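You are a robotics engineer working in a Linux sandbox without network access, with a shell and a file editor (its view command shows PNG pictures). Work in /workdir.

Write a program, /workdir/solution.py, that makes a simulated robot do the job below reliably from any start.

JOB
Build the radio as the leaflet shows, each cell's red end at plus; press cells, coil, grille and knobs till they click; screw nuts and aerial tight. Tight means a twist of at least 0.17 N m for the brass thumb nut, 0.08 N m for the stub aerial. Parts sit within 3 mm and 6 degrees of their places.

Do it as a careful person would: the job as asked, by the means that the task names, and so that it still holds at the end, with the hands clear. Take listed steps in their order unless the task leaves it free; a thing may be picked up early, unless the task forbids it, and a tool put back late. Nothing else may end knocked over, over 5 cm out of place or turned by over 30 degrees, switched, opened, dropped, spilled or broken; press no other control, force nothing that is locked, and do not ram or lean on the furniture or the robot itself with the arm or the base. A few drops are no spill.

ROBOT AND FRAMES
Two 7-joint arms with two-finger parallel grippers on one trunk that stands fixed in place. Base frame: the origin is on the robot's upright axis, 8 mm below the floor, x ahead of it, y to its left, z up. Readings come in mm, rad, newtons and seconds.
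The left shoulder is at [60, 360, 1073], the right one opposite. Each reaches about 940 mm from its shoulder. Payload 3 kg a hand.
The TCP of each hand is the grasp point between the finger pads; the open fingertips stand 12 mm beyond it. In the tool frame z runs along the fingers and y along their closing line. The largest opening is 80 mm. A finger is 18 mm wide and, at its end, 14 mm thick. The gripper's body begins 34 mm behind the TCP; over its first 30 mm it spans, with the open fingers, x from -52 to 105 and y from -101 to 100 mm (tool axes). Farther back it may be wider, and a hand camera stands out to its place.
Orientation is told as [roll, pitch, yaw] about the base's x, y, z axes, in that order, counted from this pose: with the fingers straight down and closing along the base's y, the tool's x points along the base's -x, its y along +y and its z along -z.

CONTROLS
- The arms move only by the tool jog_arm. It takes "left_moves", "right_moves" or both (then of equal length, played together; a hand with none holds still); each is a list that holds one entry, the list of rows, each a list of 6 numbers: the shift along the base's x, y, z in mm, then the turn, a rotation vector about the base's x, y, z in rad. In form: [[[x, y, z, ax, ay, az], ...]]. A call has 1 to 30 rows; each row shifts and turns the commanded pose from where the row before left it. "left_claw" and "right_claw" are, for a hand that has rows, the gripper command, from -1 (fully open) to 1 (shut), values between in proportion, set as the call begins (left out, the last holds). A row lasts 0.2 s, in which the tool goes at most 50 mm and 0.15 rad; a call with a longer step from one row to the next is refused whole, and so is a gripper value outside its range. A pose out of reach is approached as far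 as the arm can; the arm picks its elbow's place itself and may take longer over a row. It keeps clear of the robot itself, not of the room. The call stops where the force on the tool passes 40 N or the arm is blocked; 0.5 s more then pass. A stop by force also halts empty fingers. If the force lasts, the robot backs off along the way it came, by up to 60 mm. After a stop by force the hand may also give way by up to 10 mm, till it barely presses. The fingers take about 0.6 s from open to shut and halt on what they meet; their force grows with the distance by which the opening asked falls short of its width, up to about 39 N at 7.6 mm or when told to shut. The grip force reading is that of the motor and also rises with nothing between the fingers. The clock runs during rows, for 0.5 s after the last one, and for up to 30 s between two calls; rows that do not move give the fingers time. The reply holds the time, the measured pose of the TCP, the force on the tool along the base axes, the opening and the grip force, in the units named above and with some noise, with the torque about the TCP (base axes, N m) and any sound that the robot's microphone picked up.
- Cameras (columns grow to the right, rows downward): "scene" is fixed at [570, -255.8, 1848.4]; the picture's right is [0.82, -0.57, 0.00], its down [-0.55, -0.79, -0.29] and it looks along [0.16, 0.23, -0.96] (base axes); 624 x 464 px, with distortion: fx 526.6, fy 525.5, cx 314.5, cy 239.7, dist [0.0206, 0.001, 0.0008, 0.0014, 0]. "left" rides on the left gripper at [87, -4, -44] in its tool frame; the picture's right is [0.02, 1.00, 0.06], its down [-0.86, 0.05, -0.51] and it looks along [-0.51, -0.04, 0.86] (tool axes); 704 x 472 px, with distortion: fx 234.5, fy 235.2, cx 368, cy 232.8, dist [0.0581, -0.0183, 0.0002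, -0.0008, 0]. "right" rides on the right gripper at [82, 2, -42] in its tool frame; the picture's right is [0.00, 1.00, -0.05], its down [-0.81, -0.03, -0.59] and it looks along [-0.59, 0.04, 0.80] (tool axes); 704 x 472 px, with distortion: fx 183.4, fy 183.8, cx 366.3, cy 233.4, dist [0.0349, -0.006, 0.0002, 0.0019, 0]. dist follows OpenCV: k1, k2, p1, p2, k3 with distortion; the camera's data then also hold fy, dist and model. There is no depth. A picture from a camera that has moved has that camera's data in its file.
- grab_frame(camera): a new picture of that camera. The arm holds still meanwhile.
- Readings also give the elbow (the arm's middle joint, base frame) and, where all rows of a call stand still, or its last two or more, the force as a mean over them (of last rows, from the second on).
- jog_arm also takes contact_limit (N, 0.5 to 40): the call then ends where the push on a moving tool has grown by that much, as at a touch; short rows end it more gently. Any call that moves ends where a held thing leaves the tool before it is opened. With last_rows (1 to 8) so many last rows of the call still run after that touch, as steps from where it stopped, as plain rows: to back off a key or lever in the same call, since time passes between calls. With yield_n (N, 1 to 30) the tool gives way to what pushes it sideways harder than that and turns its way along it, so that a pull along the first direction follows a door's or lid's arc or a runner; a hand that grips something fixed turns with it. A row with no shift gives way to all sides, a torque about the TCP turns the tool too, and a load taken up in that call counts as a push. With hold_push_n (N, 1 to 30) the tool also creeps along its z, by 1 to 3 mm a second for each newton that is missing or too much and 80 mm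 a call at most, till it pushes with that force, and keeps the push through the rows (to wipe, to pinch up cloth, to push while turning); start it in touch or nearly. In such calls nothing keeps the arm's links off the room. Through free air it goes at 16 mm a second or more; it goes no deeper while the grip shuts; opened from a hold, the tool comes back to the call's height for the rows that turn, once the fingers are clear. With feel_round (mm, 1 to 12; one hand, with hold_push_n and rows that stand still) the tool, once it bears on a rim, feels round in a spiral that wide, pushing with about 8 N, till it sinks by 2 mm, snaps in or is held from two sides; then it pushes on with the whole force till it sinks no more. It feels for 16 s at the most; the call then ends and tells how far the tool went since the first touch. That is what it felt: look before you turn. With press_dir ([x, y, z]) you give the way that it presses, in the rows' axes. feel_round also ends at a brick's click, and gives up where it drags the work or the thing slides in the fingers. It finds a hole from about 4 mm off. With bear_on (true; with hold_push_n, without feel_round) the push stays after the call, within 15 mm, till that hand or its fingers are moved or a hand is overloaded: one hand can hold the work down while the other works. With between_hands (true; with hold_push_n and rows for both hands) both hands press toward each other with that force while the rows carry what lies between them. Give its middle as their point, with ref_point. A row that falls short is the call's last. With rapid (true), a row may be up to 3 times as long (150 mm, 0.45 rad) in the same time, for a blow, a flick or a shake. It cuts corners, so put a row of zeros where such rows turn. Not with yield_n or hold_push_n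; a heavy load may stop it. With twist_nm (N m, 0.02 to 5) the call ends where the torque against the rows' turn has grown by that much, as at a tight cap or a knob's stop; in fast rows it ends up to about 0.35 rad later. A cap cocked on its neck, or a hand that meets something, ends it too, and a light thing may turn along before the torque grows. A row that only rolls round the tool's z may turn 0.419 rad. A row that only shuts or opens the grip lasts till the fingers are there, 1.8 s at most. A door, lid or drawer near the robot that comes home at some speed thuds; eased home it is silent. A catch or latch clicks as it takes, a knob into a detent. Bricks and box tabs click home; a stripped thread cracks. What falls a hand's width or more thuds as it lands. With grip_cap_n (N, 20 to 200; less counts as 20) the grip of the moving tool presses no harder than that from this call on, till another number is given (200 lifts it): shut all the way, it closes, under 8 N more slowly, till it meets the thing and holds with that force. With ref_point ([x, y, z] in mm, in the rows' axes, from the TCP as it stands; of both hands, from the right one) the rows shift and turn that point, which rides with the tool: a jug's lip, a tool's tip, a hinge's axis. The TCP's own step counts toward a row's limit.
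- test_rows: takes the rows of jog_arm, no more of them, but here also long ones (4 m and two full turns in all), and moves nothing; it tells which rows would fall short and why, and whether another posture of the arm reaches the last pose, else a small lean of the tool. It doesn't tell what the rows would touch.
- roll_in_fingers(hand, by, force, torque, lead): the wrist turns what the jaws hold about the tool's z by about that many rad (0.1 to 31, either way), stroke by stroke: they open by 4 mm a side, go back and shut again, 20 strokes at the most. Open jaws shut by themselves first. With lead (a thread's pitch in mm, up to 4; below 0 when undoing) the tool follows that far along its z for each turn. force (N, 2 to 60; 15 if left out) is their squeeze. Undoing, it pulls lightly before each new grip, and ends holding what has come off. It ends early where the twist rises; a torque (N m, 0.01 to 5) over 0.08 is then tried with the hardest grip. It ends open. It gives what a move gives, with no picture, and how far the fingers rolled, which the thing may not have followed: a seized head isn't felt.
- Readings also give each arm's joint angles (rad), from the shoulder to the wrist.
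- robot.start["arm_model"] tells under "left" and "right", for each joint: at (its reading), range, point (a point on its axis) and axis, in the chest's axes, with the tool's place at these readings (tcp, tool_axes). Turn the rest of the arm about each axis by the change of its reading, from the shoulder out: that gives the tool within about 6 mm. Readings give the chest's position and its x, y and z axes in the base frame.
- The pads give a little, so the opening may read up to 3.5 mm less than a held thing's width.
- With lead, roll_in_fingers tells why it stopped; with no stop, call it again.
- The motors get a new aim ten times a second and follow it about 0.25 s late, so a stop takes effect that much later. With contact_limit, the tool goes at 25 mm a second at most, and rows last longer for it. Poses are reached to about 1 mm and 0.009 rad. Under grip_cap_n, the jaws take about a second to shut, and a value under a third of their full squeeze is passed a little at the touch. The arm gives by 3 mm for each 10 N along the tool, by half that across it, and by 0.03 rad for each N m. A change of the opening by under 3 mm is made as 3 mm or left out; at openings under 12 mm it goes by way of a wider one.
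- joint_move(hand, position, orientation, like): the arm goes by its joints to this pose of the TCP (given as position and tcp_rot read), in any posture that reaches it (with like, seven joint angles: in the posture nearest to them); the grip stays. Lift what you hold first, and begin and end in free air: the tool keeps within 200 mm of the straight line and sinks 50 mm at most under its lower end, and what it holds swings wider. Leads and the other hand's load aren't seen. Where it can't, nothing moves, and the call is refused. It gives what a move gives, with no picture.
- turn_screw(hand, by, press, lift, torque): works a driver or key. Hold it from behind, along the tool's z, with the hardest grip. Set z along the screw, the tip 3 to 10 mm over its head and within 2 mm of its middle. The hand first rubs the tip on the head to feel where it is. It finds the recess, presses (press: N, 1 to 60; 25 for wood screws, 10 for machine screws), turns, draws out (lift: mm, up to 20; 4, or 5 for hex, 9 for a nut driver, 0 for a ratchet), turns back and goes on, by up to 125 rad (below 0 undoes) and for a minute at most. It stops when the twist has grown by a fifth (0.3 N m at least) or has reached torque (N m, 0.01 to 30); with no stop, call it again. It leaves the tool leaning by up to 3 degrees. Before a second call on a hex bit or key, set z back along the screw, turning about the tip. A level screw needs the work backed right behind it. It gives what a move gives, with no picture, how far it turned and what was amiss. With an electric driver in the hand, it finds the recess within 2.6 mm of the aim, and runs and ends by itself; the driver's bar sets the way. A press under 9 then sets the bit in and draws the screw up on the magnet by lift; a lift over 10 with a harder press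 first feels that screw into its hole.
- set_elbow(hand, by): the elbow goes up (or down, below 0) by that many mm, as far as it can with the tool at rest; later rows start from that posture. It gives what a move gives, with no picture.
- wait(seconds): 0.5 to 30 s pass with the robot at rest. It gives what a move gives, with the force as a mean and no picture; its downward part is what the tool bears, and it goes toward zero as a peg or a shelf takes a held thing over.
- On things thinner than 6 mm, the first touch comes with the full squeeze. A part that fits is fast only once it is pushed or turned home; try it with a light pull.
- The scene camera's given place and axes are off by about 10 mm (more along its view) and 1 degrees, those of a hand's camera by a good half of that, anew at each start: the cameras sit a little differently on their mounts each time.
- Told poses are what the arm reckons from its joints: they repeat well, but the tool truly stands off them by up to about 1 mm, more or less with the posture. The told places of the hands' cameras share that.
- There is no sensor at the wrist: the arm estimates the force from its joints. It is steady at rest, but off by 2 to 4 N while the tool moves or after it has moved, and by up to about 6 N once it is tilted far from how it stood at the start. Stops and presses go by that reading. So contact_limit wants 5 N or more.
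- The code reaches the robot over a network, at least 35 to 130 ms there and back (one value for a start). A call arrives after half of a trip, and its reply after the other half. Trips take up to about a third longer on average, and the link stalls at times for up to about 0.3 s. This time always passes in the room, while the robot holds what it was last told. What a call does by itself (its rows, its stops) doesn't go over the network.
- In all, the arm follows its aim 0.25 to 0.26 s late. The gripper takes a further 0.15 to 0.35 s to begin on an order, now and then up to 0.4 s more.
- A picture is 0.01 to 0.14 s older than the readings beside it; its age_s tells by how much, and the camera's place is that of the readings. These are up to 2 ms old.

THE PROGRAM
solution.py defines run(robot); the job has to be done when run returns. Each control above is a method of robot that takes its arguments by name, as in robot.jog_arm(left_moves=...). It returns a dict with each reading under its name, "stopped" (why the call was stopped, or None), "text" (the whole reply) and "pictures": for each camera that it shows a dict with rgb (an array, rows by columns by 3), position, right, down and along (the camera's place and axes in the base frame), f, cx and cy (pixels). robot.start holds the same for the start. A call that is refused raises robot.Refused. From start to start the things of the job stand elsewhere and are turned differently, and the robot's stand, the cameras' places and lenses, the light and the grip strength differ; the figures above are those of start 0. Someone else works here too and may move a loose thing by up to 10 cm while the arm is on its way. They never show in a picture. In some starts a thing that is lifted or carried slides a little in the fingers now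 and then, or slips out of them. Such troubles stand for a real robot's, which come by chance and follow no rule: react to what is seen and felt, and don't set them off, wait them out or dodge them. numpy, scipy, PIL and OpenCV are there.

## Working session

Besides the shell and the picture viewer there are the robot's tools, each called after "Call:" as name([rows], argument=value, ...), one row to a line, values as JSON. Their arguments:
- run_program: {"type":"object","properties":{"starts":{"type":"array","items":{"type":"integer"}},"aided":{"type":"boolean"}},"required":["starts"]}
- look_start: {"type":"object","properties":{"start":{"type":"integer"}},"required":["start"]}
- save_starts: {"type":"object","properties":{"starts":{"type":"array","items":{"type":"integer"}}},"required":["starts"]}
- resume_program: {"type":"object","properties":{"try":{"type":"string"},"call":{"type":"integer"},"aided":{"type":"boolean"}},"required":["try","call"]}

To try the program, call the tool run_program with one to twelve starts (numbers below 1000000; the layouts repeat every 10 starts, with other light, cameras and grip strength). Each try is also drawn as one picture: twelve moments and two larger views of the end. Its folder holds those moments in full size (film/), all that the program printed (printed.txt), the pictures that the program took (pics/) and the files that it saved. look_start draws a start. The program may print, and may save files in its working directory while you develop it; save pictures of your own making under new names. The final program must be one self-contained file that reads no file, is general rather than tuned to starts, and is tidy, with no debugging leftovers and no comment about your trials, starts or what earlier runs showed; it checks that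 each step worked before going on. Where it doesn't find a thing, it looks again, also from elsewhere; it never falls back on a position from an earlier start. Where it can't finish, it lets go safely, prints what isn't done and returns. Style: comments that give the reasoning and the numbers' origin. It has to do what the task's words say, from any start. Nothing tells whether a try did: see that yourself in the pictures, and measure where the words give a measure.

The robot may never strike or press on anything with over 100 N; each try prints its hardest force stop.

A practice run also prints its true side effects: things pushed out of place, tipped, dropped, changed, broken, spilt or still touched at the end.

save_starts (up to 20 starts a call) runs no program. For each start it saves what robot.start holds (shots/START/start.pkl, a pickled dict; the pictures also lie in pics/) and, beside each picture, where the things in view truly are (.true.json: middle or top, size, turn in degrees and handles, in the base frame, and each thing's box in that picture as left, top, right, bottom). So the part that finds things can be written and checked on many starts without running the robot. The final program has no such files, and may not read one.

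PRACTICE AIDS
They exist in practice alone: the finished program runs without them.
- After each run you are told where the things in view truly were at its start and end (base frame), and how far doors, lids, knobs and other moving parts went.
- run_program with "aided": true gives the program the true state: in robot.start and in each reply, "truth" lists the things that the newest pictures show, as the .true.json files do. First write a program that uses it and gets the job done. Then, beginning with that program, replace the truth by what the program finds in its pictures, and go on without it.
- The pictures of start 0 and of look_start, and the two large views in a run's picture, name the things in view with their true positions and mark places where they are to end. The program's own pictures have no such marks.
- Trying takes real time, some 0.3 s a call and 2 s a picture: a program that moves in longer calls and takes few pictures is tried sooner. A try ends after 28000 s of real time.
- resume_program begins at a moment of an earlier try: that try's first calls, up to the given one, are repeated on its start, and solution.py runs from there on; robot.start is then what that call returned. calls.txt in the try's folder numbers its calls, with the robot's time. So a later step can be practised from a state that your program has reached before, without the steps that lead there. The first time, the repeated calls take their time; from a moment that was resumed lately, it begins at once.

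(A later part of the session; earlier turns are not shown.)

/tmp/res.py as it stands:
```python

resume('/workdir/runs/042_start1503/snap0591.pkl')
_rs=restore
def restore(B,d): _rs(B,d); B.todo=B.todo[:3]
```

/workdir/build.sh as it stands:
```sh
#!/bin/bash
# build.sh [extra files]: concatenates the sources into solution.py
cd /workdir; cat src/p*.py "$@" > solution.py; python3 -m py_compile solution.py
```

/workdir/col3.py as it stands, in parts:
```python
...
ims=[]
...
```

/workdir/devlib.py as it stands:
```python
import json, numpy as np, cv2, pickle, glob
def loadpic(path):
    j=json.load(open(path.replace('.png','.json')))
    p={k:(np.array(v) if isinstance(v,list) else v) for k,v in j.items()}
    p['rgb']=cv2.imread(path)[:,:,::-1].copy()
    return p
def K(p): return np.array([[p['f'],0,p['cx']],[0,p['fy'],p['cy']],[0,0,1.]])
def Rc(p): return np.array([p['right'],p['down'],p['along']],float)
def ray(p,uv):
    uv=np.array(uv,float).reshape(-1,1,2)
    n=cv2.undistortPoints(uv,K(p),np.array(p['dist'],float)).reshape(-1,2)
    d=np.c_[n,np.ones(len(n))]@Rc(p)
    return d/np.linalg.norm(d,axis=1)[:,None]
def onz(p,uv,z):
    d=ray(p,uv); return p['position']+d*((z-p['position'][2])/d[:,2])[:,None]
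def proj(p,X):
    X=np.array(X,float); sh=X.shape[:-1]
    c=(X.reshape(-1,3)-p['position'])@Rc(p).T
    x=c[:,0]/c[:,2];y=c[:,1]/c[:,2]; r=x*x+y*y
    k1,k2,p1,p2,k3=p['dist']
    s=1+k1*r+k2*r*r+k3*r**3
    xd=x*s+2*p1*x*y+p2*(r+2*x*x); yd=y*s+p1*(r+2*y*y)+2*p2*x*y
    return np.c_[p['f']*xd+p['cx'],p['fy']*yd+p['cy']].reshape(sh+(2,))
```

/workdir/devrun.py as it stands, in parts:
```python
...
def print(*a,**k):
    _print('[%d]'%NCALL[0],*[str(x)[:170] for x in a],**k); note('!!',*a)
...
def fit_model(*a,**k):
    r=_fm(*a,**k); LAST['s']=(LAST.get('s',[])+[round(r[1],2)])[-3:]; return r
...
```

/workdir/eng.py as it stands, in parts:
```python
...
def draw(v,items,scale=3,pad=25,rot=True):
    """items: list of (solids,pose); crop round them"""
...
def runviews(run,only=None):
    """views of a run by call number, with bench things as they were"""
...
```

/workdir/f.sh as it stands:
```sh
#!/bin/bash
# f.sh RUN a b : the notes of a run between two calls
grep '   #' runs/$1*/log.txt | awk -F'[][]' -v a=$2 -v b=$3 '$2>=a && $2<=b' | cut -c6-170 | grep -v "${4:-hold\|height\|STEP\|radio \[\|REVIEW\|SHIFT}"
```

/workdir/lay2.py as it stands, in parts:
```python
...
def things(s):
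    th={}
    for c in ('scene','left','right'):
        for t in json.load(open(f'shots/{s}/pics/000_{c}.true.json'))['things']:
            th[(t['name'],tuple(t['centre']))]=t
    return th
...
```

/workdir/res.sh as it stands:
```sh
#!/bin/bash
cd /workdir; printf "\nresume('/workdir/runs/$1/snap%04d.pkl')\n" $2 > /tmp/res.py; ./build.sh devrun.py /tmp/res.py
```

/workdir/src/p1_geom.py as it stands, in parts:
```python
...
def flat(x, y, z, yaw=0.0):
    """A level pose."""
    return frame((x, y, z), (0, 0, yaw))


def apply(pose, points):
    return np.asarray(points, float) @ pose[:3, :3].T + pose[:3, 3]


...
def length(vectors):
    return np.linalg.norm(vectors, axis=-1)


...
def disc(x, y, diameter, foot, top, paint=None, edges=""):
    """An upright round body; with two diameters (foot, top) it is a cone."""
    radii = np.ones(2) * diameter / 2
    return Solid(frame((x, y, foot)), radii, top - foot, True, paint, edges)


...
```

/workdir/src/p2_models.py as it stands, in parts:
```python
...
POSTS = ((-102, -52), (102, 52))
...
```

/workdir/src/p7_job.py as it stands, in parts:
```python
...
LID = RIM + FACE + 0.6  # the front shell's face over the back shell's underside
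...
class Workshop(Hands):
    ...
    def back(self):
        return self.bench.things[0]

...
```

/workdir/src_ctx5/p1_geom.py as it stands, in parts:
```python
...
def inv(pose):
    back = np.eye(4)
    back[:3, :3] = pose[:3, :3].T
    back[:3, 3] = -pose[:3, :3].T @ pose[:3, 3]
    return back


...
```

```bash
cd /workdir && ./f.sh 047 0 2000 "hold\|STEP\|radio \[\|REVIEW" | head -20; ./res.sh 042_start1505 859 && printf '_rs=restore\ndef restore(B,d): _rs(B,d); B.todo=B.todo[:4]\n' >> /tmp/res.py && ./build.sh devrun.py /tmp/res.py
```

```text
[591] !! Trying again: the front isn't to be seen.
[624] FIND front [685.0, 15.0, 736.0] True 0.88 at [669.3, 45.1, 751.6] tilt 0.0
[629] refit front [-0.5, -1.0, 0.2] 0.92 at [669.1, 44.5, 751.8] tilt 0.0
[632] refit front [-0.1, 0.1, 0.3] 0.85 at [669.0, 44.6, 752.1] tilt 0.0
[632] refit front [0.0, -0.1, -0.1] 0.89 at [669.0, 44.6, 752.1] tilt 0.0
[635] seated front [0.8, -0.6, 0.8] 0.97
[635] height front [0.8, -0.6, 0.8]
[635] take nut right [627.0, -224.0, 735.0] lean -0.0 -0.0 [0.0, 0.0, 15.0]
[638] refit nut [0.5, 0.3, 0.1] 0.81
[641] refit nut [0.1, -0.1, 0.4] 0.83
[641] refit nut [-0.2, -0.3, 0.2] 0.84
[646] took 25 23.5
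[659] height nut [0.1, 0.6, 6.3]
[659] INSERTED nut calls 13
[663] seated nut [0.2, -0.4, 3.5] 0.9
[663] height nut [0.2, -0.4, 3.5]
[673] seated nut [0.0, -0.2, 0.5] 0.88
[673] height nut [0.0, -0.2, 0.5]
[681] seated nut [0.1, -0.2, 0.5] 0.86
[682] SHIFT nut [810.0, -52.0, 736.0]
```

Call:
resume_program(try="042_start1505", call=859)

```text
start 1505: the program ran to its end; ended at 2708 s after 499 calls; force stops 0; side effects: none; picture: runs/048_start1505/film.png
truly, at the start (base frame, mm): radio back shell middle [729.0, -70.0, 753.0], turned -87.0 degrees; red choke middle [726.0, -253.0, 739.0], turned 141.0 degrees; round radio speaker middle [869.0, 49.0, 740.0], turned -84.0 degrees; blue radio board middle [758.0, 221.0, 750.0], turned -44.0 degrees; green radio board middle [841.0, 244.0, 750.0], turned -95.0 degrees; radio front shell middle [922.0, -328.0, 747.0], turned -80.0 degrees; copper aerial coil middle [607.0, -324.0, 733.0], turned 15.0 degrees; purple laptop cell middle [604.0, 183.0, 734.0], turned -126.0 degrees; purple laptop cell middle [670.0, 212.0, 734.0], turned -83.0 degrees; brass thumb nut middle [587.0, -151.0, 733.0], turned -96.0 degrees; brass thumb nut middle [636.0, 87.0, 733.0], turned -105.0 degrees; black speaker grille middle [890.0, 154.0, 733.0], turned -93.0 degrees; red radio knob middle [742.0, 89.0, 734.0], turned -52.0 degrees; white radio knob middle [643.0, -219.0, 734.0], turned -110.0 degrees; stub aerial middle [739.0, -405.0, 760.0], turned -95.0 degrees; teal block battery middle [697.0, -521.0, 749.0], turned -53.0 degrees
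truly, at the end (base frame, mm): radio back shell middle [687.0, -60.0, 753.0], turned -89.0 degrees; round radio speaker middle [687.0, 2.0, 752.0], turned -21.0 degrees; blue radio board middle [651.0, -73.0, 758.0], turned -89.0 degrees; green radio board middle [652.0, -139.0, 758.0], turned -89.0 degrees; radio front shell middle [688.0, -60.0, 763.0], turned -89.0 degrees; brass thumb nut middle [634.0, 41.0, 777.0], turned -19.0 degrees; brass thumb nut middle [741.0, -161.0, 777.0], turned -149.0 degrees; black speaker grille middle [687.0, 2.0, 775.0], turned -61.0 degrees; red radio knob middle [742.0, 89.0, 734.0], turned -52.0 degrees; white radio knob middle [643.0, -219.0, 734.0], turned -110.0 degrees; stub aerial middle [674.0, -406.0, 760.0], turned -96.0 degrees; round silver motor middle [626.0, -680.0, 752.0], turned -82.0 degrees; teal block battery middle [697.0, -521.0, 749.0], turned -53.0 degrees; porcelain lamp holder middle [755.0, 568.0, 740.0], turned -39.0 degrees; white phone charger middle [764.0, -681.0, 739.0], turned -56.0 degrees; green screwdriver middle [803.0, -545.0, 737.0], turned 48.0 degrees
[859] Trying again: the front isn't to be seen.
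[1147] Trying again: the nut doesn't go into its place.
[1358] The radio is built.
```

```bash
cd /workdir; ./f.sh 048 859 1260 "STEP\|REVIEW" | cut -c1-110 | awk 'NR<45 || NR>75' | head -90; grep -c leant runs/048*/log.txt
```

```text
[859] !! Trying again: the front isn't to be seen.
[893] FIND front [552.0, 397.0, 725.0] False 0.18 at [644.0, 420.9, 744.2] tilt 0.22
[906] FIND front [700.0, -45.0, 725.0] True 0.88 at [685.5, -59.4, 749.3] tilt 0.07
[906] SHIFT front [685.0, -59.0, 749.0]
[906] take front right [685.0, -59.0, 749.0] lean 0.07 0.0 [-0.5, 20.0, 45.0]
[910] refit front [-0.1, -0.1, 0.5] 0.9 at [685.4, -59.5, 749.8] tilt 0.07
[913] refit front [0.1, -0.1, -0.1] 0.87 at [685.5, -59.6, 749.7] tilt 0.07
[913] refit front [-0.0, 0.1, 0.0] 0.89 at [685.5, -59.5, 749.7] tilt 0.07
[920] took 24 23.8
[925] hold [0.4, 0.4, -0.2] [0.004, 0.001, 0.006] [0.89, 0.89, 0.89]
[929] shifted to [793.0, -356.0, 725.0]
[935] radio [-0.3, -0.0, -0.0] 0.81
[935] seated choke [0.7, -0.6, -0.4] 0.78
[935] height choke [0.7, -0.6, -0.4]
[935] seated speaker [-0.4, -0.2, 0.1] 0.92
[935] height speaker [-0.4, -0.2, 0.1]
[935] seated green board [0.6, 0.4, 0.4] 0.85
[935] height green board [0.6, 0.4, 0.4]
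[935] seated blue board [0.6, -0.4, 0.5] 0.84
[935] height blue board [0.6, -0.4, 0.5]
[935] take front right [793.0, -356.0, 725.0] lean -0.0 -0.0 [0.0, 20.0, 42.0]
[939] refit front [-0.3, 0.7, 0.2] 0.89
[942] refit front [0.0, -0.2, -0.2] 0.73
[942] refit front [-0.0, 0.2, 0.0] 0.83
[946] took 24 23.8
[951] hold [0.0, 0.4, -0.2] [0.002, -0.001, -0.004] [0.85, 0.86, 0.85]
[956] height front [-0.4, 0.6, 0.6]
[956] INSERTED front calls 10
[960] seated front [-0.4, 0.6, 0.9] 0.91
[960] height front [-0.4, 0.6, 0.9]
[960] take nut right [587.0, -151.0, 724.0] lean -0.0 -0.0 [0.0, 0.0, 15.0]
[964] refit nut [-0.1, 0.0, 0.2] 0.79
[967] refit nut [-1.1, 0.2, 1.0] 0.75
[967] refit nut [0.4, -0.0, -0.2] 0.78
[972] took 25 24.1
[977] hold [0.1, 0.4, -0.1] [-0.0, 0.0, 0.0] [0.84, 0.84, 0.84]
[977] radio [0.9, 0.3, 0.5] 0.86
[981] height nut [0.0, 0.4, 6.5]
[981] INSERTED nut calls 9
[985] radio [-0.4, 0.3, 0.1] 0.76
[985] seated nut [-0.5, 0.1, 3.3] 0.81
[985] height nut [-0.5, 0.1, 3.3]
[995] radio [-0.5, -0.4, 0.3] 0.75
[995] seated nut [-0.5, 0.3, 0.3] 0.8
[1121] hold [0.1, 0.1, 0.0] [-0.0, 0.0, -0.0] [0.73, 0.73, 0.76]
[1121] radio [0.0, -0.0, 0.1] 0.81
[1125] height nut [2.1, 2.0, 12.6]
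[1129] hold [0.1, -0.1, -0.0] [-0.0, 0.0, 0.0] [0.8, 0.8, 0.81]
[1129] radio [0.0, -0.1, -0.2] 0.76
[1134] height nut [-0.6, -1.9, 11.1]
[1138] hold [-0.1, 0.3, -0.0] [-0.002, 0.001, -0.001] [0.76, 0.76, 0.78]
[1138] radio [-0.0, 0.4, 0.0] 0.8
[1146] height nut [2.8, 0.0, 12.7]
[1147] !! Trying again: the nut doesn't go into its place.
[1152] hold [0.0, 0.0, 0.0] [0.0, -0.0, -0.0] [0.0, 0.0, 0.0]
[1177] radio [0.1, 0.7, -0.7] 0.88
[1177] take nut right [637.0, 92.0, 724.0] lean -0.0 -0.0 [0.0, 0.0, 15.0]
[1181] refit nut [0.1, 0.3, 0.2] 0.77
[1184] refit nut [-0.0, -0.1, 0.2] 0.77
[1189] took 25 22.8
[1194] hold [2.7, 0.7, -1.5] [-0.003, 0.002, 0.0] [0.57, 0.61, 0.82]
[1194] radio [-0.1, -0.8, 0.8] 0.84
[1203] height nut [1.8, 0.3, 12.9]
[1207] hold [0.0, -0.1, -0.1] [-0.0, 0.0, 0.0] [0.81, 0.8, 0.81]
[1207] radio [0.1, 0.0, 0.2] 0.82
[1214] height nut [1.3, 0.2, 12.6]
[1218] hold [0.0, 0.0, 0.0] [-0.001, 0.001, -0.0] [0.82, 0.82, 0.82]
[1218] radio [0.1, 0.1, -0.0] 0.82
[1222] height nut [2.0, 0.9, 12.7]
[1226] hold [0.2, -0.1, 0.1] [-0.0, -0.0, 0.0] [0.81, 0.81, 0.82]
[1226] radio [-0.2, -0.3, -0.0] 0.82
[1230] height nut [0.1, -1.5, 11.2]
[1234] hold [0.2, -0.0, 0.2] [-0.001, 0.001, 0.0] [0.81, 0.81, 0.81]
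[1234] radio [0.1, 0.0, -0.3] 0.79
[1242] height nut [2.4, 0.3, 12.6]
[1246] hold [0.0, -0.3, -0.2] [-0.001, 0.0, 0.001] [0.81, 0.81, 0.81]
[1246] radio [0.1, -0.0, 0.3] 0.82
[1254] height nut [0.7, 0.8, 12.5]
[1258] hold [-0.1, 0.5, -0.0] [-0.001, 0.001, -0.001] [0.79, 0.79, 0.79]
[1258] radio [-0.2, 0.2, -0.1] 0.82
0
```

```bash
cd /workdir && ./f.sh 048 1000 1300 "STEP\|REVIEW\|radio \[" | grep -v "hold \[-\?0.[0-3], -\?0.[0-3], -\?0.[0-3]\]" | cut -c1-100 | head -52; grep -n "^10[12][0-9] " runs/048*/log.txt | cut -c1-210 | sed -n 5,20p
```

```text
[1004] seated nut [-0.3, 0.3, 0.3] 0.83
[1005] take nut right [636.0, 88.0, 724.0] lean -0.0 -0.0 [0.0, 0.0, 15.0]
[1012] refit nut [0.0, 0.0, 0.0] 0.0
[1016] took 25 23.6
[1021] hold [2.5, 0.5, -2.3] [-0.003, 0.003, -0.0] [0.38, 0.68, 0.78]
[1030] height nut [-0.1, -0.3, 11.3]
[1034] hold [1.0, 0.1, -0.3] [-0.08, 0.038, 0.0] [0.35, 0.36, 0.76]
[1039] height nut [2.0, -0.5, 12.8]
[1052] height nut [2.0, 0.7, 12.5]
[1065] height nut [0.9, -0.8, 12.7]
[1074] height nut [2.2, -0.1, 12.8]
[1097] height nut [1.7, -1.4, 12.7]
[1117] height nut [-0.1, -2.2, 11.4]
[1125] height nut [2.1, 2.0, 12.6]
[1134] height nut [-0.6, -1.9, 11.1]
[1146] height nut [2.8, 0.0, 12.7]
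[1147] !! Trying again: the nut doesn't go into its place.
[1177] take nut right [637.0, 92.0, 724.0] lean -0.0 -0.0 [0.0, 0.0, 15.0]
[1181] refit nut [0.1, 0.3, 0.2] 0.77
[1184] refit nut [-0.0, -0.1, 0.2] 0.77
[1189] took 25 22.8
[1194] hold [2.7, 0.7, -1.5] [-0.003, 0.002, 0.0] [0.57, 0.61, 0.82]
[1203] height nut [1.8, 0.3, 12.9]
[1214] height nut [1.3, 0.2, 12.6]
[1222] height nut [2.0, 0.9, 12.7]
[1230] height nut [0.1, -1.5, 11.2]
[1242] height nut [2.4, 0.3, 12.6]
[1254] height nut [0.7, 0.8, 12.5]
[1258] hold [-0.1, 0.5, -0.0] [-0.001, 0.001, -0.001] [0.79, 0.79, 0.79]
[1262] height nut [0.5, -1.8, 11.7]
[1272] height nut [0.2, 1.7, 12.8]
[1285] height nut [0.0, -1.6, 6.8]
[1285] INSERTED nut calls 96
[1289] seated nut [-0.7, -1.0, 3.1] 0.81
[1289] height nut [-0.7, -1.0, 3.1]
[1299] seated nut [-0.8, -0.8, 0.0] 0.79
[1299] height nut [-0.8, -0.8, 0.0]
209:1014 jog_ right 1r [0.0, 0.0, 0.0, 0.0, 0.0, 0.0]  -> 2096.9 j[0.4, 1.0, 0.3] [635.4, 87.6, 759.0] rpy [0.0, 0.002, 1.569] F [-4.5, 0.8, 0.5] op 36.7 g 0.1 
210:1015 jog_ right 5r [0.0, 0.0, -20.0, 0.0, 0.0, 0.0] {'contact_limit': 7} -> 2098.5 j[0.4, 1.1, 0.3] [635.6, 87.9, 738.7] rpy [0.0, 0.002, 1.569] F [-2.4, 0.4, 2.0] op 36.7 g 0.1 
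211:1016 jog_ right 1r [0.0, 0.0, 0.0, 0.0, 0.0, 0.0] {'right_claw': 1.0} -> 2099.8 j[0.4, 1.1, 0.3] [635.6, 87.9, 738.8] rpy [0.0, 0.002, 1.569] F [-2.2, 0.7, 2.4] op 23.6 g 26.5 
213:1017 jog_ right 4r [0.0, 0.0, 81.13, 0.0, 0.0, 0.0]  -> 2102.4 j[0.4, 0.9, 0.3] [635.1, 87.5, 820.1] rpy [0.002, 0.002, 1.569] F [-1.5, 1.4, 1.6] op 23.6 g 26.9 
214:1018 jog_ right 12r [105.57, -248.4, -1.2, 0.0, -0.0, -0.51]  -> 2105.4 j[0.1, 0.8, 0.2] [740.9, -161.8, 819.2] rpy [0.0, -0.004, 1.063] F [-1.0, 1.4, 1.2] op 23.6 g 27.1 
215:1019 jog_ right 1r [0.0, 0.0, -6.87, -0.0, -0.0, 0.0]  -> 2106.3 j[0.1, 0.8, 0.2] [741.1, -161.6, 812.3] rpy [0.0, -0.004, 1.063] F [-1.3, 1.7, 2.5] op 23.6 g 27.2 
216:1020 jog_ right 1r [0.0, 0.0, 0.0, 0.0, 0.0, 0.0]  -> 2107.2 j[0.1, 0.8, 0.2] [740.9, -161.6, 812.1] rpy [0.0, -0.002, 1.063] F [-1.5, 1.5, 2.2] op 23.6 g 27.1 
217:1021 grab right   -> 
220:1022 jog_ right 3r [1.21, 1.7, -13.81, 0.0, -0.0, 0.0]  -> 2108.8 j[0.1, 0.9, 0.2] [742.5, -159.4, 798.3] rpy [0.0, -0.002, 1.063] F [-0.9, 1.7, 1.7] op 23.6 g 28.0 
221:1023 jog_ right 2r [-0.35, 0.17, 0.12, 0.0, -0.0, 0.0]  -> 2109.8 j[0.1, 0.9, 0.2] [741.2, -158.8, 798.3] rpy [0.0, -0.002, 1.072] F [-0.6, 0.4, 1.7] op 23.6 g 26.9 
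222:1024 jog_ right 2r [0.69, -0.31, 0.12, 0.0, -0.0, -0.0]  -> 2110.8 j[0.1, 0.9, 0.2] [742.6, -159.5, 798.2] rpy [0.0, -0.002, 1.072] F [-2.0, 0.8, 0.2] op 23.6 g 27.3 
223:1025 jog_ right 2r [-0.43, 0.25, 0.2, 0.0, -0.0, -0.0]  -> 2111.9 j[0.1, 0.9, 0.2] [742.6, -159.1, 799.0] rpy [0.0, -0.002, 1.063] F [-1.2, 1.9, -0.1] op 23.6 g 27.7 
224:1026 jog_ right 2r [-0.43, -0.07, -0.44, 0.0, -0.0, 0.0]  -> 2113.0 j[0.1, 0.9, 0.2] [741.6, -159.3, 798.5] rpy [0.0, -0.002, 1.063] F [-0.9, 0.1, -0.1] op 23.6 g 27.0 
225:1027 jog_ right 2r [0.37, 0.09, -0.04, 0.0, -0.0, 0.0]  -> 2114.0 j[0.1, 0.9, 0.2] [742.7, -158.9, 798.3] rpy [0.0, -0.002, 1.063] F [-1.2, 0.5, 2.2] op 23.6 g 26.9 
226:1028 jog_ right 7r [0.0, 0.0, -10.0, 0.0, 0.0, 0.0] {'contact_limit': 6} -> 2116.0 j[0.1, 0.9, 0.2] [743.0, -158.6, 795.4] rpy [-0.004, -0.007, 1.07] F [-2.5, 0.9, 3.2] op 22.8 g 27.1 stopped in row 7 (righ
227:1029 jog_ right 6r [0.0, 0.0, 0.0, 0.0, 0.0, 0.0] {'hold_push_n': 6} -> 2117.9 j[0.1, 0.9, 0.2] [742.0, -158.8, 794.7] rpy [-0.004, -0.007, 1.07] F [-4.5, 0.0, 4.6] op 22.8 g 27.0 
```

```bash
cd /workdir && ls runs/048*/view* | sed 's/.*view//' | awk '$1+0>955 && $1+0<1200' | tr '\n' ' '; cat > t.py <<'EOF'
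from eng import *
N=[967,977,1009,1012,1021,1034,1152,1184,1194]
V=runviews('048',N); ims=[]
for n in N:
    if n not in V: continue
    v=V[n]; t=min((t for t in v.things if t.kind=='nut'),key=lambda t:length(t.place-v.tool[:3,3]))
    im=draw(v,[(t.solids,t.pose)],300,20); im=cv2.copyMakeBorder(im,0,max(0,305-im.shape[0]),0,max(0,305-im.shape[1]),0)[:305,:305].copy(); cv2.putText(im,str(n),(5,20),0,.6,(255,255,255),2); ims.append(im)
while len(ims)%3: ims.append(ims[0]*0)
cv2.imwrite('v/a.png',np.vstack([np.hstack(ims[i:i+3]) for i in range(0,len(ims),3)]))
EOF
timeout 200 python3 t.py
```

```text
0960.pkl 0964.pkl 0967.pkl 0977.pkl 0985.pkl 0995.pkl 1004.pkl 1009.pkl 1012.pkl 1021.pkl 1034.pkl 1043.pkl 1056.pkl 1069.pkl 1078.pkl 1091.pkl 1101.pkl 1113.pkl 1121.pkl 1129.pkl 1138.pkl 1152.pkl 1161.pkl 1164.pkl 1167.pkl 1171.pkl 1174.pkl 1177.pkl 1181.pkl 1184.pkl 1194.pkl 
```

View /workdir/v/a.png

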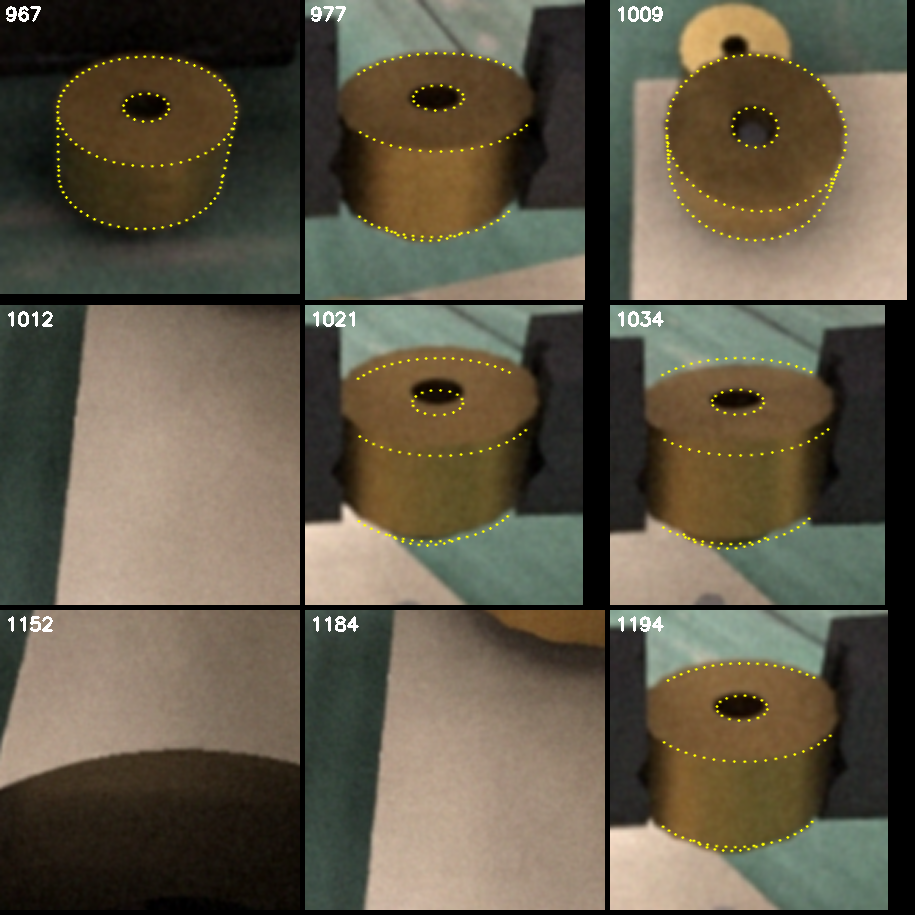

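```bash
cd /workdir && grep "hold_push_n': 9" -B2 -A1 runs/048*/log.txt | grep -v "^--" | cut -c1-185 | sed 's/jog_ right//; s/j\[[^]]*\]//; s/stopped in.*/STOP/; s/\[[-0-9., ]*\] {/{/' | awk 'NR<=16 || NR>84' ; cat multi.py; for r in 028 038 042; do python3 multi.py $r | cut -c1-200; done
```

```text
979  7r {'contact_limit': 6} -> 1917.0  [635.0, 41.3, 797.0] rpy [0.0, -0.003, 1.32] F [-2.4, 0.0, 0.6] op 24.1 g 26.9 stop
980  6r {'hold_push_n': 6} -> 1918.9  [635.1, 41.3, 797.0] rpy [0.0, -0.003, 1.32] F [-4.3, -1.3, 4.8] op 24.1 g 26.9 
981  8r {'hold_push_n': 9} -> 1921.2  [634.4, 41.5, 791.9] rpy [0.002, -0.005, 1.325] F [-5.2, -1.4, 9.1] op 23.4 g 26.3 
   # [981] height nut [0.0, 0.4, 6.5]
1028  7r {'contact_limit': 6} -> 2116.0  [743.0, -158.6, 795.4] rpy [-0.004, -0.007, 1.07] F [-2.5, 0.9, 3.2] op 22.8 g 27.1 s
1029  6r {'hold_push_n': 6} -> 2117.9  [742.0, -158.8, 794.7] rpy [-0.004, -0.007, 1.07] F [-4.5, 0.0, 4.6] op 22.8 g 27.0 
1030  8r {'hold_push_n': 9} -> 2120.1  [741.8, -159.3, 794.2] rpy [-0.002, -0.002, 1.073] F [-8.2, -0.2, 8.4] op 22.8 g 27.2 
   # [1030] height nut [-0.1, -0.3, 11.3]
1037  7r {'contact_limit': 6} -> 2127.3  [742.9, -159.6, 795.7] rpy [0.003, -0.096, 1.065] F [-1.5, 0.9, 1.3] op 22.8 g 26.7 s
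1038  6r {'hold_push_n': 6} -> 2129.2  [742.6, -159.6, 795.7] rpy [0.003, -0.096, 1.065] F [-2.0, 1.0, 5.3] op 22.8 g 27.0 
1039  8r {'hold_push_n': 9} -> 2131.5  [743.8, -160.6, 795.8] rpy [0.007, -0.098, 1.066] F [-0.9, -0.6, 8.9] op 22.8 g 27.0 
   # [1039] height nut [2.0, -0.5, 12.8]
1050  7r {'contact_limit': 6} -> 2142.8  [743.2, -158.1, 795.6] rpy [0.009, -0.089, 1.073] F [-1.3, 0.6, 2.0] op 22.8 g 26.9
1051  6r {'hold_push_n': 6} -> 2144.6  [743.3, -158.1, 795.6] rpy [0.009, -0.089, 1.073] F [-2.6, 0.5, 5.7] op 22.8 g 26.5 
1052  8r {'hold_push_n': 9} -> 2146.9  [744.5, -159.4, 795.4] rpy [0.005, -0.091, 1.068] F [-0.1, -0.8, 8.2] op 22.8 g 26.4 
   # [1052] height nut [2.0, 0.7, 12.5]
1283  7r {'contact_limit': 6} -> 2450.3  [742.9, -160.2, 795.9] rpy [0.0, -0.009, 1.072] F [-2.3, 1.1, 1.3] op 22.8 g 27.7 st
1284  6r {'hold_push_n': 6} -> 2452.2  [742.9, -160.2, 795.9] rpy [0.0, -0.009, 1.072] F [-4.2, 0.6, 5.4] op 22.8 g 27.1 
1285  8r {'hold_push_n': 9} -> 2454.5  [742.8, -160.0, 791.0] rpy [0.002, -0.014, 1.075] F [-6.0, 2.1, 3.9] op 22.8 g 27.2 
   # [1285] height nut [0.0, -1.6, 6.8]
import re,glob,sys
for d in sorted(sum((glob.glob(f'runs/{a}*') for a in sys.argv[1:]),[])):
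    L=[l.strip() for l in open(d+'/log.txt') if l.startswith('   #')]
    for i,l in enumerate(L):
        m=re.search(r'INSERTED .* calls (\d+)',l)
        if m and int(m[1])>16:
            j=max(k for k in range(i) if ' took ' in L[k])
            print(d[5:],' | '.join(re.sub(r'^# \[\d+\] ','',x)[:44] if k else x[2:30] for k,x in enumerate(L[j:i]) if ' radio ' not in x))
028_start1208 [77] took 15.3 14.5 | hold [-0.1, 0.1, -0.0] [0.001, 0.0, -0.005]  | height coil [-0.4, -0.6, 8.1] | hold [-0.1, -0.1, -0.0] [0.0, 0.0, 0.004] [0 | height coil [-0.6, -0.5, 7.4] | hold [
028_start1219 [175] took 17.3 16.6 | hold [-2.3, -0.2, 4.3] [-0.015, 0.004, 0.006 | height cell [-0.1, 0.4, 9.5] | hold [-0.1, 0.1, -0.0] [0.002, -0.0, -0.001] | height cell [0.2, 0.5, 9.1] | hold [-0
038_start1404 [193] took 15.3 14.5 | hold [-0.0, 0.1, 0.1] [0.001, 0.0, -0.001] [ | height coil [0.9, 0.2, 7.7] | hold [0.2, -0.0, 0.3] [-0.002, -0.0, 0.003]  | height coil [0.2, 0.3, 1.2]
038_start1408 [148] took 15.3 14.6 | hold [0.0, -0.5, -0.0] [-0.002, -0.0, 0.01]  | height coil [-1.1, -1.0, 7.5] | hold [-0.3, 0.2, 0.7] [0.002, 0.0, -0.005] [ | height coil [0.1, -0.2, 0.1]
042_start1504 [731] took 25 24.1 | hold [0.4, 0.0, 0.2] [-0.0, -0.0, 0.0] [0.76 | height nut [-0.4, -0.8, 11.0] | hold [0.4, -0.2, -0.4] [-0.012, 0.003, 0.0]  | height nut [-0.9, -0.7, 10.8] | hold [-
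042_start1508 [730] took 25 22.6 | hold [1.7, 0.3, -0.8] [-0.002, 0.001, 0.0] [ | height nut [0.7, -1.4, 11.7] | hold [0.1, -0.3, 0.2] [-0.001, 0.0, 0.0] [0. | height nut [0.3, -1.5, 11.4] | hold [0.1
```

```bash
cd /workdir && cat src/p2_models.py; grep -n "^def fit_model" -A48 src/p3_vision.py
```

```text
# ---------------------------------------------------------------- the parts
# Shapes were measured from close pictures, to about 0.2 mm. Each part's frame has its origin
# in the middle of its underside (cell and coil: on the axis). The shells' x runs along the
# long side from the speaker to the choke, their y toward the coil.

POSTS = ((-102, -52), (102, 52))
SHAFTS = {"blue board": (12, -36), "green board": (78, -36)}
PEG_SPAN = {"blue board": 17, "green board": 22}
CELL_ROWS = (43, 8)
CELL_X, COIL_AT, SPEAKER_AT, CHOKE_AT, AERIAL_AT = 20, (-62, 50), (-62, 0), (90, 12), (-100, 50)
FLOOR, RIM, FACE = 4.0, 15.0, 28.4  # back shell's floor and rim; front shell's face over its edge
DIAL = box(20, 20, 94, 24, FACE, 43.4)


def back_shell():
    solids = [box(0, 0, 240, 140, 0, FLOOR, "brown")]
    solids += [box(0, y, 240, 3.6, FLOOR, RIM, "brown", "t") for y in (-68.2, 68.2)]
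    solids += [box(x, 0, 3.6, 133, FLOOR, RIM, "brown", "t") for x in (-118.2, 118.2)]
    for post in POSTS:
        solids += [disc(*post, 12, FLOOR, 41, "brown", "s"), disc(*post, 5.8, 41, 57, None, "s")]
    for name, (x, y) in SHAFTS.items():
        solids += [box(x, y, 51.8, 35.8, FLOOR, 7, (None, name.split()[0]), "t")]
        solids += [disc(x + side * PEG_SPAN[name], y + 12, 4, 7, 15, None, "s") for side in (-1, 1)]
    corners = list(itertools.product((-1, 1), repeat=2))
    for y in CELL_ROWS:
        solids += [box(CELL_X, y, 29, 13, FLOOR, FLOOR + 0.3, None, "t")]  # the minus and plus label
        solids += [box(CELL_X + side * 34.4, y, 2.2, 10, FLOOR, 23.7, None, "t") for side in (-1, 1)]
        solids += [box(CELL_X + a * 19.5, y + b * 10.9, 6, 3, FLOOR, 20, None, "t") for a, b in corners]
        solids += [box(CELL_X + side * 19.5, y, 6, 19, FLOOR, 11.7) for side in (-1, 1)]
    x, y = COIL_AT
    solids += [box(x + side * 27.9, y, 2.2, 10, FLOOR, 22.2, None, "t") for side in (-1, 1)]
    solids += [box(x + a * 15.6, y + b * 9.9, 6, 3, FLOOR, 19, None, "t") for a, b in corners]
    solids += [disc(*SPEAKER_AT, 35.5, FLOOR, 16.3, None, "s"), disc(*SPEAKER_AT, 29.7, 16.3, 16.4, None, "t")]
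    solids += [box(*CHOKE_AT, 35.3, 31.2, FLOOR, 10.7, None, "t"), box(*CHOKE_AT, 30.2, 26.1, 10.7, 10.8, None, "t")]
    return solids


def front_shell():
    solids = [box(0, 0, 240, 140, 0, FACE, (None, "cream"), "tsf"),
              DIAL, box(20, 20, 90, 20, 43.4, 43.5, None, "t")]  # the dial's scale
    holes = [(*SPEAKER_AT, 46.7)] + [(*at, 7.3) for at in POSTS] + [(*at, 9.3) for at in SHAFTS.values()]
    solids += [disc(x, y, width, FACE, FACE + 0.1, None, "n") for x, y, width in holes]
    return solids + [disc(*AERIAL_AT, 18.2, FACE, 29.4, None, "t"), disc(*AERIAL_AT, 5, 29.4, 38, None, "s")]


def board(name):
    return [box(0, 0, 56, 40, 0, 1.6, name.split()[0], "t"), box(0, 0, 17.8, 17.8, 1.6, 21.2, None, "ts"),
            disc(0, 0, 8.5, 21.2, 24), disc(0, 0, 6, 24, 50, None, "s"),
            disc(20, -11, 8, 1.6, 9, None, "ts"), box(-19.5, -12.3, 10.5, 7, 1.6, 4.3, None, "t")] + [
                disc(side * PEG_SPAN[name], 12, 5.1, 1.6, 1.7, None, "n") for side in (-1, 1)]


MODELS = {
    "back": back_shell(),
    "front": front_shell(),
    "coil": [rod(-19, 19, 15.5, "copper", "s"), rod(-26, -19, 10, None, "sf"), rod(19, 26, 10, None, "st")],
    "cell": [rod(-31.9, 21.5, 17.9, "purple", "sf"), rod(21.5, 31.2, 17.7, "red", "stf")],
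    "choke": [box(0, 0, 27.5, 23.5, 0, 22.8, ("grey", None), "tsf"),
              box(0, 0, 17, 23, 22.8, 25.8, (None, "orange"), "t")],
    "speaker": [disc(0, 0, 27, 0, 10.5, "black", "tsf"), disc(0, 0, (26, 56), 10.5, 19.4),
                disc(0, 0, 56, 19.4, 28.7, None, "tsf"), disc(0, 0, 50.4, 28.7, 28.8, "black", "t")],
    "blue board": board("blue board"),
    "green board": board("green board"),
    "nut": [socket(7.7), disc(0, 0, 14, 0, 4, "brass", "tf"), disc(0, 0, 24.6, 4, 14.6, "brass", "tsf"),
            disc(0, 0, 6.3, 14.6, 14.7, None, "t")],
    "grille": [disc(0, 0, 45, 0, 5.6, "black", "f"), disc(0, 0, 55.4, 5.6, 14.4, "black", "tsf")],
    "red knob": [socket(8.6), disc(0, 0, (24.5, 20.4), 0, 17.6, "red", "tsf")],
    "white knob": [socket(8.6), disc(0, 0, (32.4, 28.2), 0, 17.6, ("whitish", "pale"), "tsf")],
    "aerial": [disc(0, 0, 22.8, 0, 15.3, None, "tsf"), disc(0, 0, (22, 13), 15.3, 18.5),
               disc(0, 0, 11.3, 18.5, 63, "black", "sf"), disc(0, 0, 12.6, 63, 69, "black", "ts")],
}
REST = {"coil": 7.5, "cell": 8.5}  # the two rods, and the height of their axes over the bench
FLIPPED = ("front", "blue board", "green board")  # these look much alike when turned half round
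SQUAT = ("choke", "speaker", "nut", "grille", "red knob", "white knob")
# One simple body round each part, for planning.
OUTLINES = {
    "back": box(0, 0, 240, 140, 0, 57), "front": box(0, 0, 240, 140, 0, 44),
    "coil": box(0, 0, 52, 15.5, -7.5, 7.5), "cell": box(0, 0, 65, 18, -8.5, 8.5), "choke": box(0, 0, 28, 24, 0, 26),
    "blue board": box(0, 0, 56, 40, 0, 50), "green board": box(0, 0, 56, 40, 0, 50),
    "speaker": disc(0, 0, 56, 0, 29), "grille": disc(0, 0, 56, 0, 16), "nut": disc(0, 0, 25, 0, 15),
    "red knob": disc(0, 0, 24.5, 0, 18), "white knob": disc(0, 0, 32.4, 0, 18), "aerial": disc(0, 0, 23, 0, 70),
}


@functools.cache
def skin_of(kind):
    """Points all over a part."""
    return np.vstack([points for solid in MODELS[kind]
                      for points in (solid.face_points(3 if solid.radius < 60 else 5)[0], solid.corners(3))])


def heights_of(kind, pose):
    """How high the points of a part's skin lie."""
    return skin_of(kind) @ pose[2, :3] + pose[2, 3]


@functools.cache
def gripper(opening):
    """The hand in the tool frame: its body, then the fingers, which slant outward over the pads."""
    solids = [box(0, 0, 40, 202, -50, -34), box(0, 0, 60, 202, -105, -50), box(-37, 0, 33, 32, -84, -44)]
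    for side in (-1, 1):
        solids += [box(0, side * (opening / 2 + (inner + outer) / 2), 18, outer - inner, *span)
                   for inner, outer, span in ((0, 14.5, (-6, 12)), (3, 20, (-14, -6)), (7, 26.5, (-34, -14)))]
    return solids


def whole_hand(opening):
    """The same with camera and wrist, which the camera itself never sees."""
    return [box(96, 0, 40, 40, -85, -45), disc(0, 0, 100, -260, -105)] + gripper(round(opening))
261:def fit_model(views, solids, pose, ranges, spreads, key=None, axes=None):
262-    """The pose near this one at which the model agrees best with the views, and its support.
263-
264-    ranges tell how far to search and spreads how far off it may plausibly be: along x, y, z
265-    and about z, x, y of axes (if none are given, the model's own).
266-    """
267-    axes = pose if axes is None else axes
268-    values, support, offset = np.zeros(len(spreads)), 0.0, inv(axes) @ pose
269-    for stage, reaches in enumerate(((3, 2), (2, 1.5, 1.5))):
270-        outlines = [Outline(view, solids, moved(axes, values) @ offset, key) for view in views]
271-        outlines = [outline for outline in outlines if len(outline.points) > 8]
272-        if not outlines:
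273-            return pose, 0.0
274-        cameras = [inv(outline.view.camera) for outline in outlines]
275-
276-        def placer(at):
277-            return [camera @ moved(axes, at) @ offset for camera in cameras]
278-
279-        if stage == 0 and np.any(ranges):
280-            values = seek_edges(outlines, placer, np.r_[ranges, np.zeros(len(values) - len(ranges))], values)
281-        values, support = fit_edges(outlines, placer, spreads, values, reaches)
282-    return moved(axes, values) @ offset, support
283-
284-
285-def calibrate(views, shell):
286-    """Finds how one hand's camera truly sits, from views of the back shell from all round.
287-
288-    Returns the camera's correction, the shell's pose as that arm reckons it, and the support.
289-    """
290-    solids, outlines = MODELS["back"], []
291-    for view in views:
292-        # A camera sits up to 7 mm off, so at first each view gets a pose of the shell of its own.
293-        pose, support = fit_model([view], solids, shell, (11, 11, 9, 0.03), (9, 9, 9, 0.05, 0.003, 0.003))
294-        if support > 0.3:
295-            outlines.append(Outline(view, solids, pose))
296-            outlines[-1].match(inv(view.camera) @ pose, 1.5)
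297-    if len(outlines) < 3:
298-        return np.eye(4), shell, 0.0
299-
300-    def placer(at):
301-        return [inv(outline.view.camera @ frame(at[4:7], at[7:])) @ moved(shell, at[:4]) for outline in outlines]
302-
303-    spreads, values = (20, 20, 20, 0.1, 4, 4, 4, 0.01, 0.01, 0.01), np.zeros(10)
304-    for widths in ((20, 10, 5), (4, 2, 1)):
305-        values, _ = solve_edges(outlines, placer, spreads, values, widths)
306-    outlines = [Outline(view, solids, moved(shell, values[:4])) for view in views]
307-    outlines = [outline for outline in outlines if len(outline.points) > 8]
308-    values, support = fit_edges(outlines, placer, spreads, values, (3, 2, 1.5, 1.5))
309-    return frame(values[4:7], values[7:]), moved(shell, values[:4]), support
```

```bash
cd /workdir && cat > stud1.py <<'EOF'
from eng import *; import sys
from multiprocessing import Pool
def one(d):
    run=d[5:]; L=open(d+'/log.txt').read(); out=[]
    for m in re.finditer(r'# \[(\d+)\] INSERTED nut calls (\d+)',L):
        end=int(m[1]); holds=[int(x) for x in re.findall(r'# \[(\d+)\] hold',L) if end-int(m[2])<int(x)<end]
        seated=[eval(b) for a,b in re.findall(r'# \[(\d+)\] seated nut (\[.*?\])',L) if end<int(a)<end+30]
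        hs=[eval(b) for a,b in re.findall(r'# \[(\d+)\] height nut (\[.*?\])',L) if end-int(m[2])<int(a)<=end]
        if not holds or not seated: continue
        v=runviews(run,[holds[0]])[holds[0]]; front=next(t for t in v.things if t.kind=='front'); back=v.things[0]
        p,s=fit_model([v],front.solids,front.pose,(4,4,0,4/150),(4,4,.5,4/150),front); bp=p@inv(front.pose)@back.pose
        v.others=[(t,s_,p if t is front else bp if t is back else q) for t,s_,q in v.others]
        post=min(POSTS,key=lambda q:length(apply(bp,np.r_[q,0])[:2]-v.tool[:2,3]))
        at=bp@flat(*post,LID); stud=[disc(0,0,5.8,0.5,13,None,'ts')]
        q,s2=fit_model([v],stud,at,(2,2),(1,1,.4),back)
        im=draw(v,[(stud,q)],150,6); im=cv2.copyMakeBorder(im,0,160,0,160,0)[:150,:120].copy()
        out.append((run[-4:],holds[0],np.round((inv(at)@q)[:3,3],1).tolist(),round(s2,2),np.round(np.mean(seated,0)[:2],1).tolist(),hs[-1][:2],len(hs),im))
    return out
if __name__=='__main__':
    with Pool(2) as p: R=sum(p.map(one,sorted(sum((glob.glob(f'runs/{r}*') for r in sys.argv[1:]),[]))),[])
    for r in R:
        if r[6]>1 or length(np.array(r[2][:2]))>1 or r[3]<.5: print(*r[:7])
    A=np.array([r[2][:2] for r in R]); S=np.array([r[4] for r in R]); print(len(R),'stud sd',A.std(0),'seated sd',S.std(0),'diff sd',(A-S).std(0),'support',np.percentile([r[3] for r in R],[0,10,50]))
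    ims=[r[7] for r in R][-24:]; cv2.imwrite('v/a.png',np.vstack([np.hstack(ims[i:i+8]) for i in range(0,len(ims)-7,8)]))
EOF
timeout 500 python3 -u stud1.py 028 038 042 047 048
```

```text
multiprocessing.pool.RemoteTraceback: 
"""
Traceback (most recent call last):
  File "/workdir/stud1.py", line 15, in one
    q,s2=fit_model([v],stud,at,(2,2),(1,1,.4),back)
         ~~~~~~~~~^^^^^^^^^^^^^^^^^^^^^^^^^^^^^^^^^
  File "src", line 608, in fit_model
  File "src", line 596, in moved
IndexError: index 3 is out of bounds for axis 0 with size 3
"""

The above exception was the direct cause of the following exception:

Traceback (most recent call last):
  File "/workdir/stud1.py", line 20, in <module>
    with Pool(2) as p: R=sum(p.map(one,sorted(sum((glob.glob(f'runs/{r}*') for r in sys.argv[1:]),[]))),[])
                             ~~~~~^^^^^^^^^^^^^^^^^^^^^^^^^^^^^^^^^^^^^^^^^^^^^^^^^^^^^^^^^^^^^^^^^^^^^
IndexError: index 3 is out of bounds for axis 0 with size 3
```

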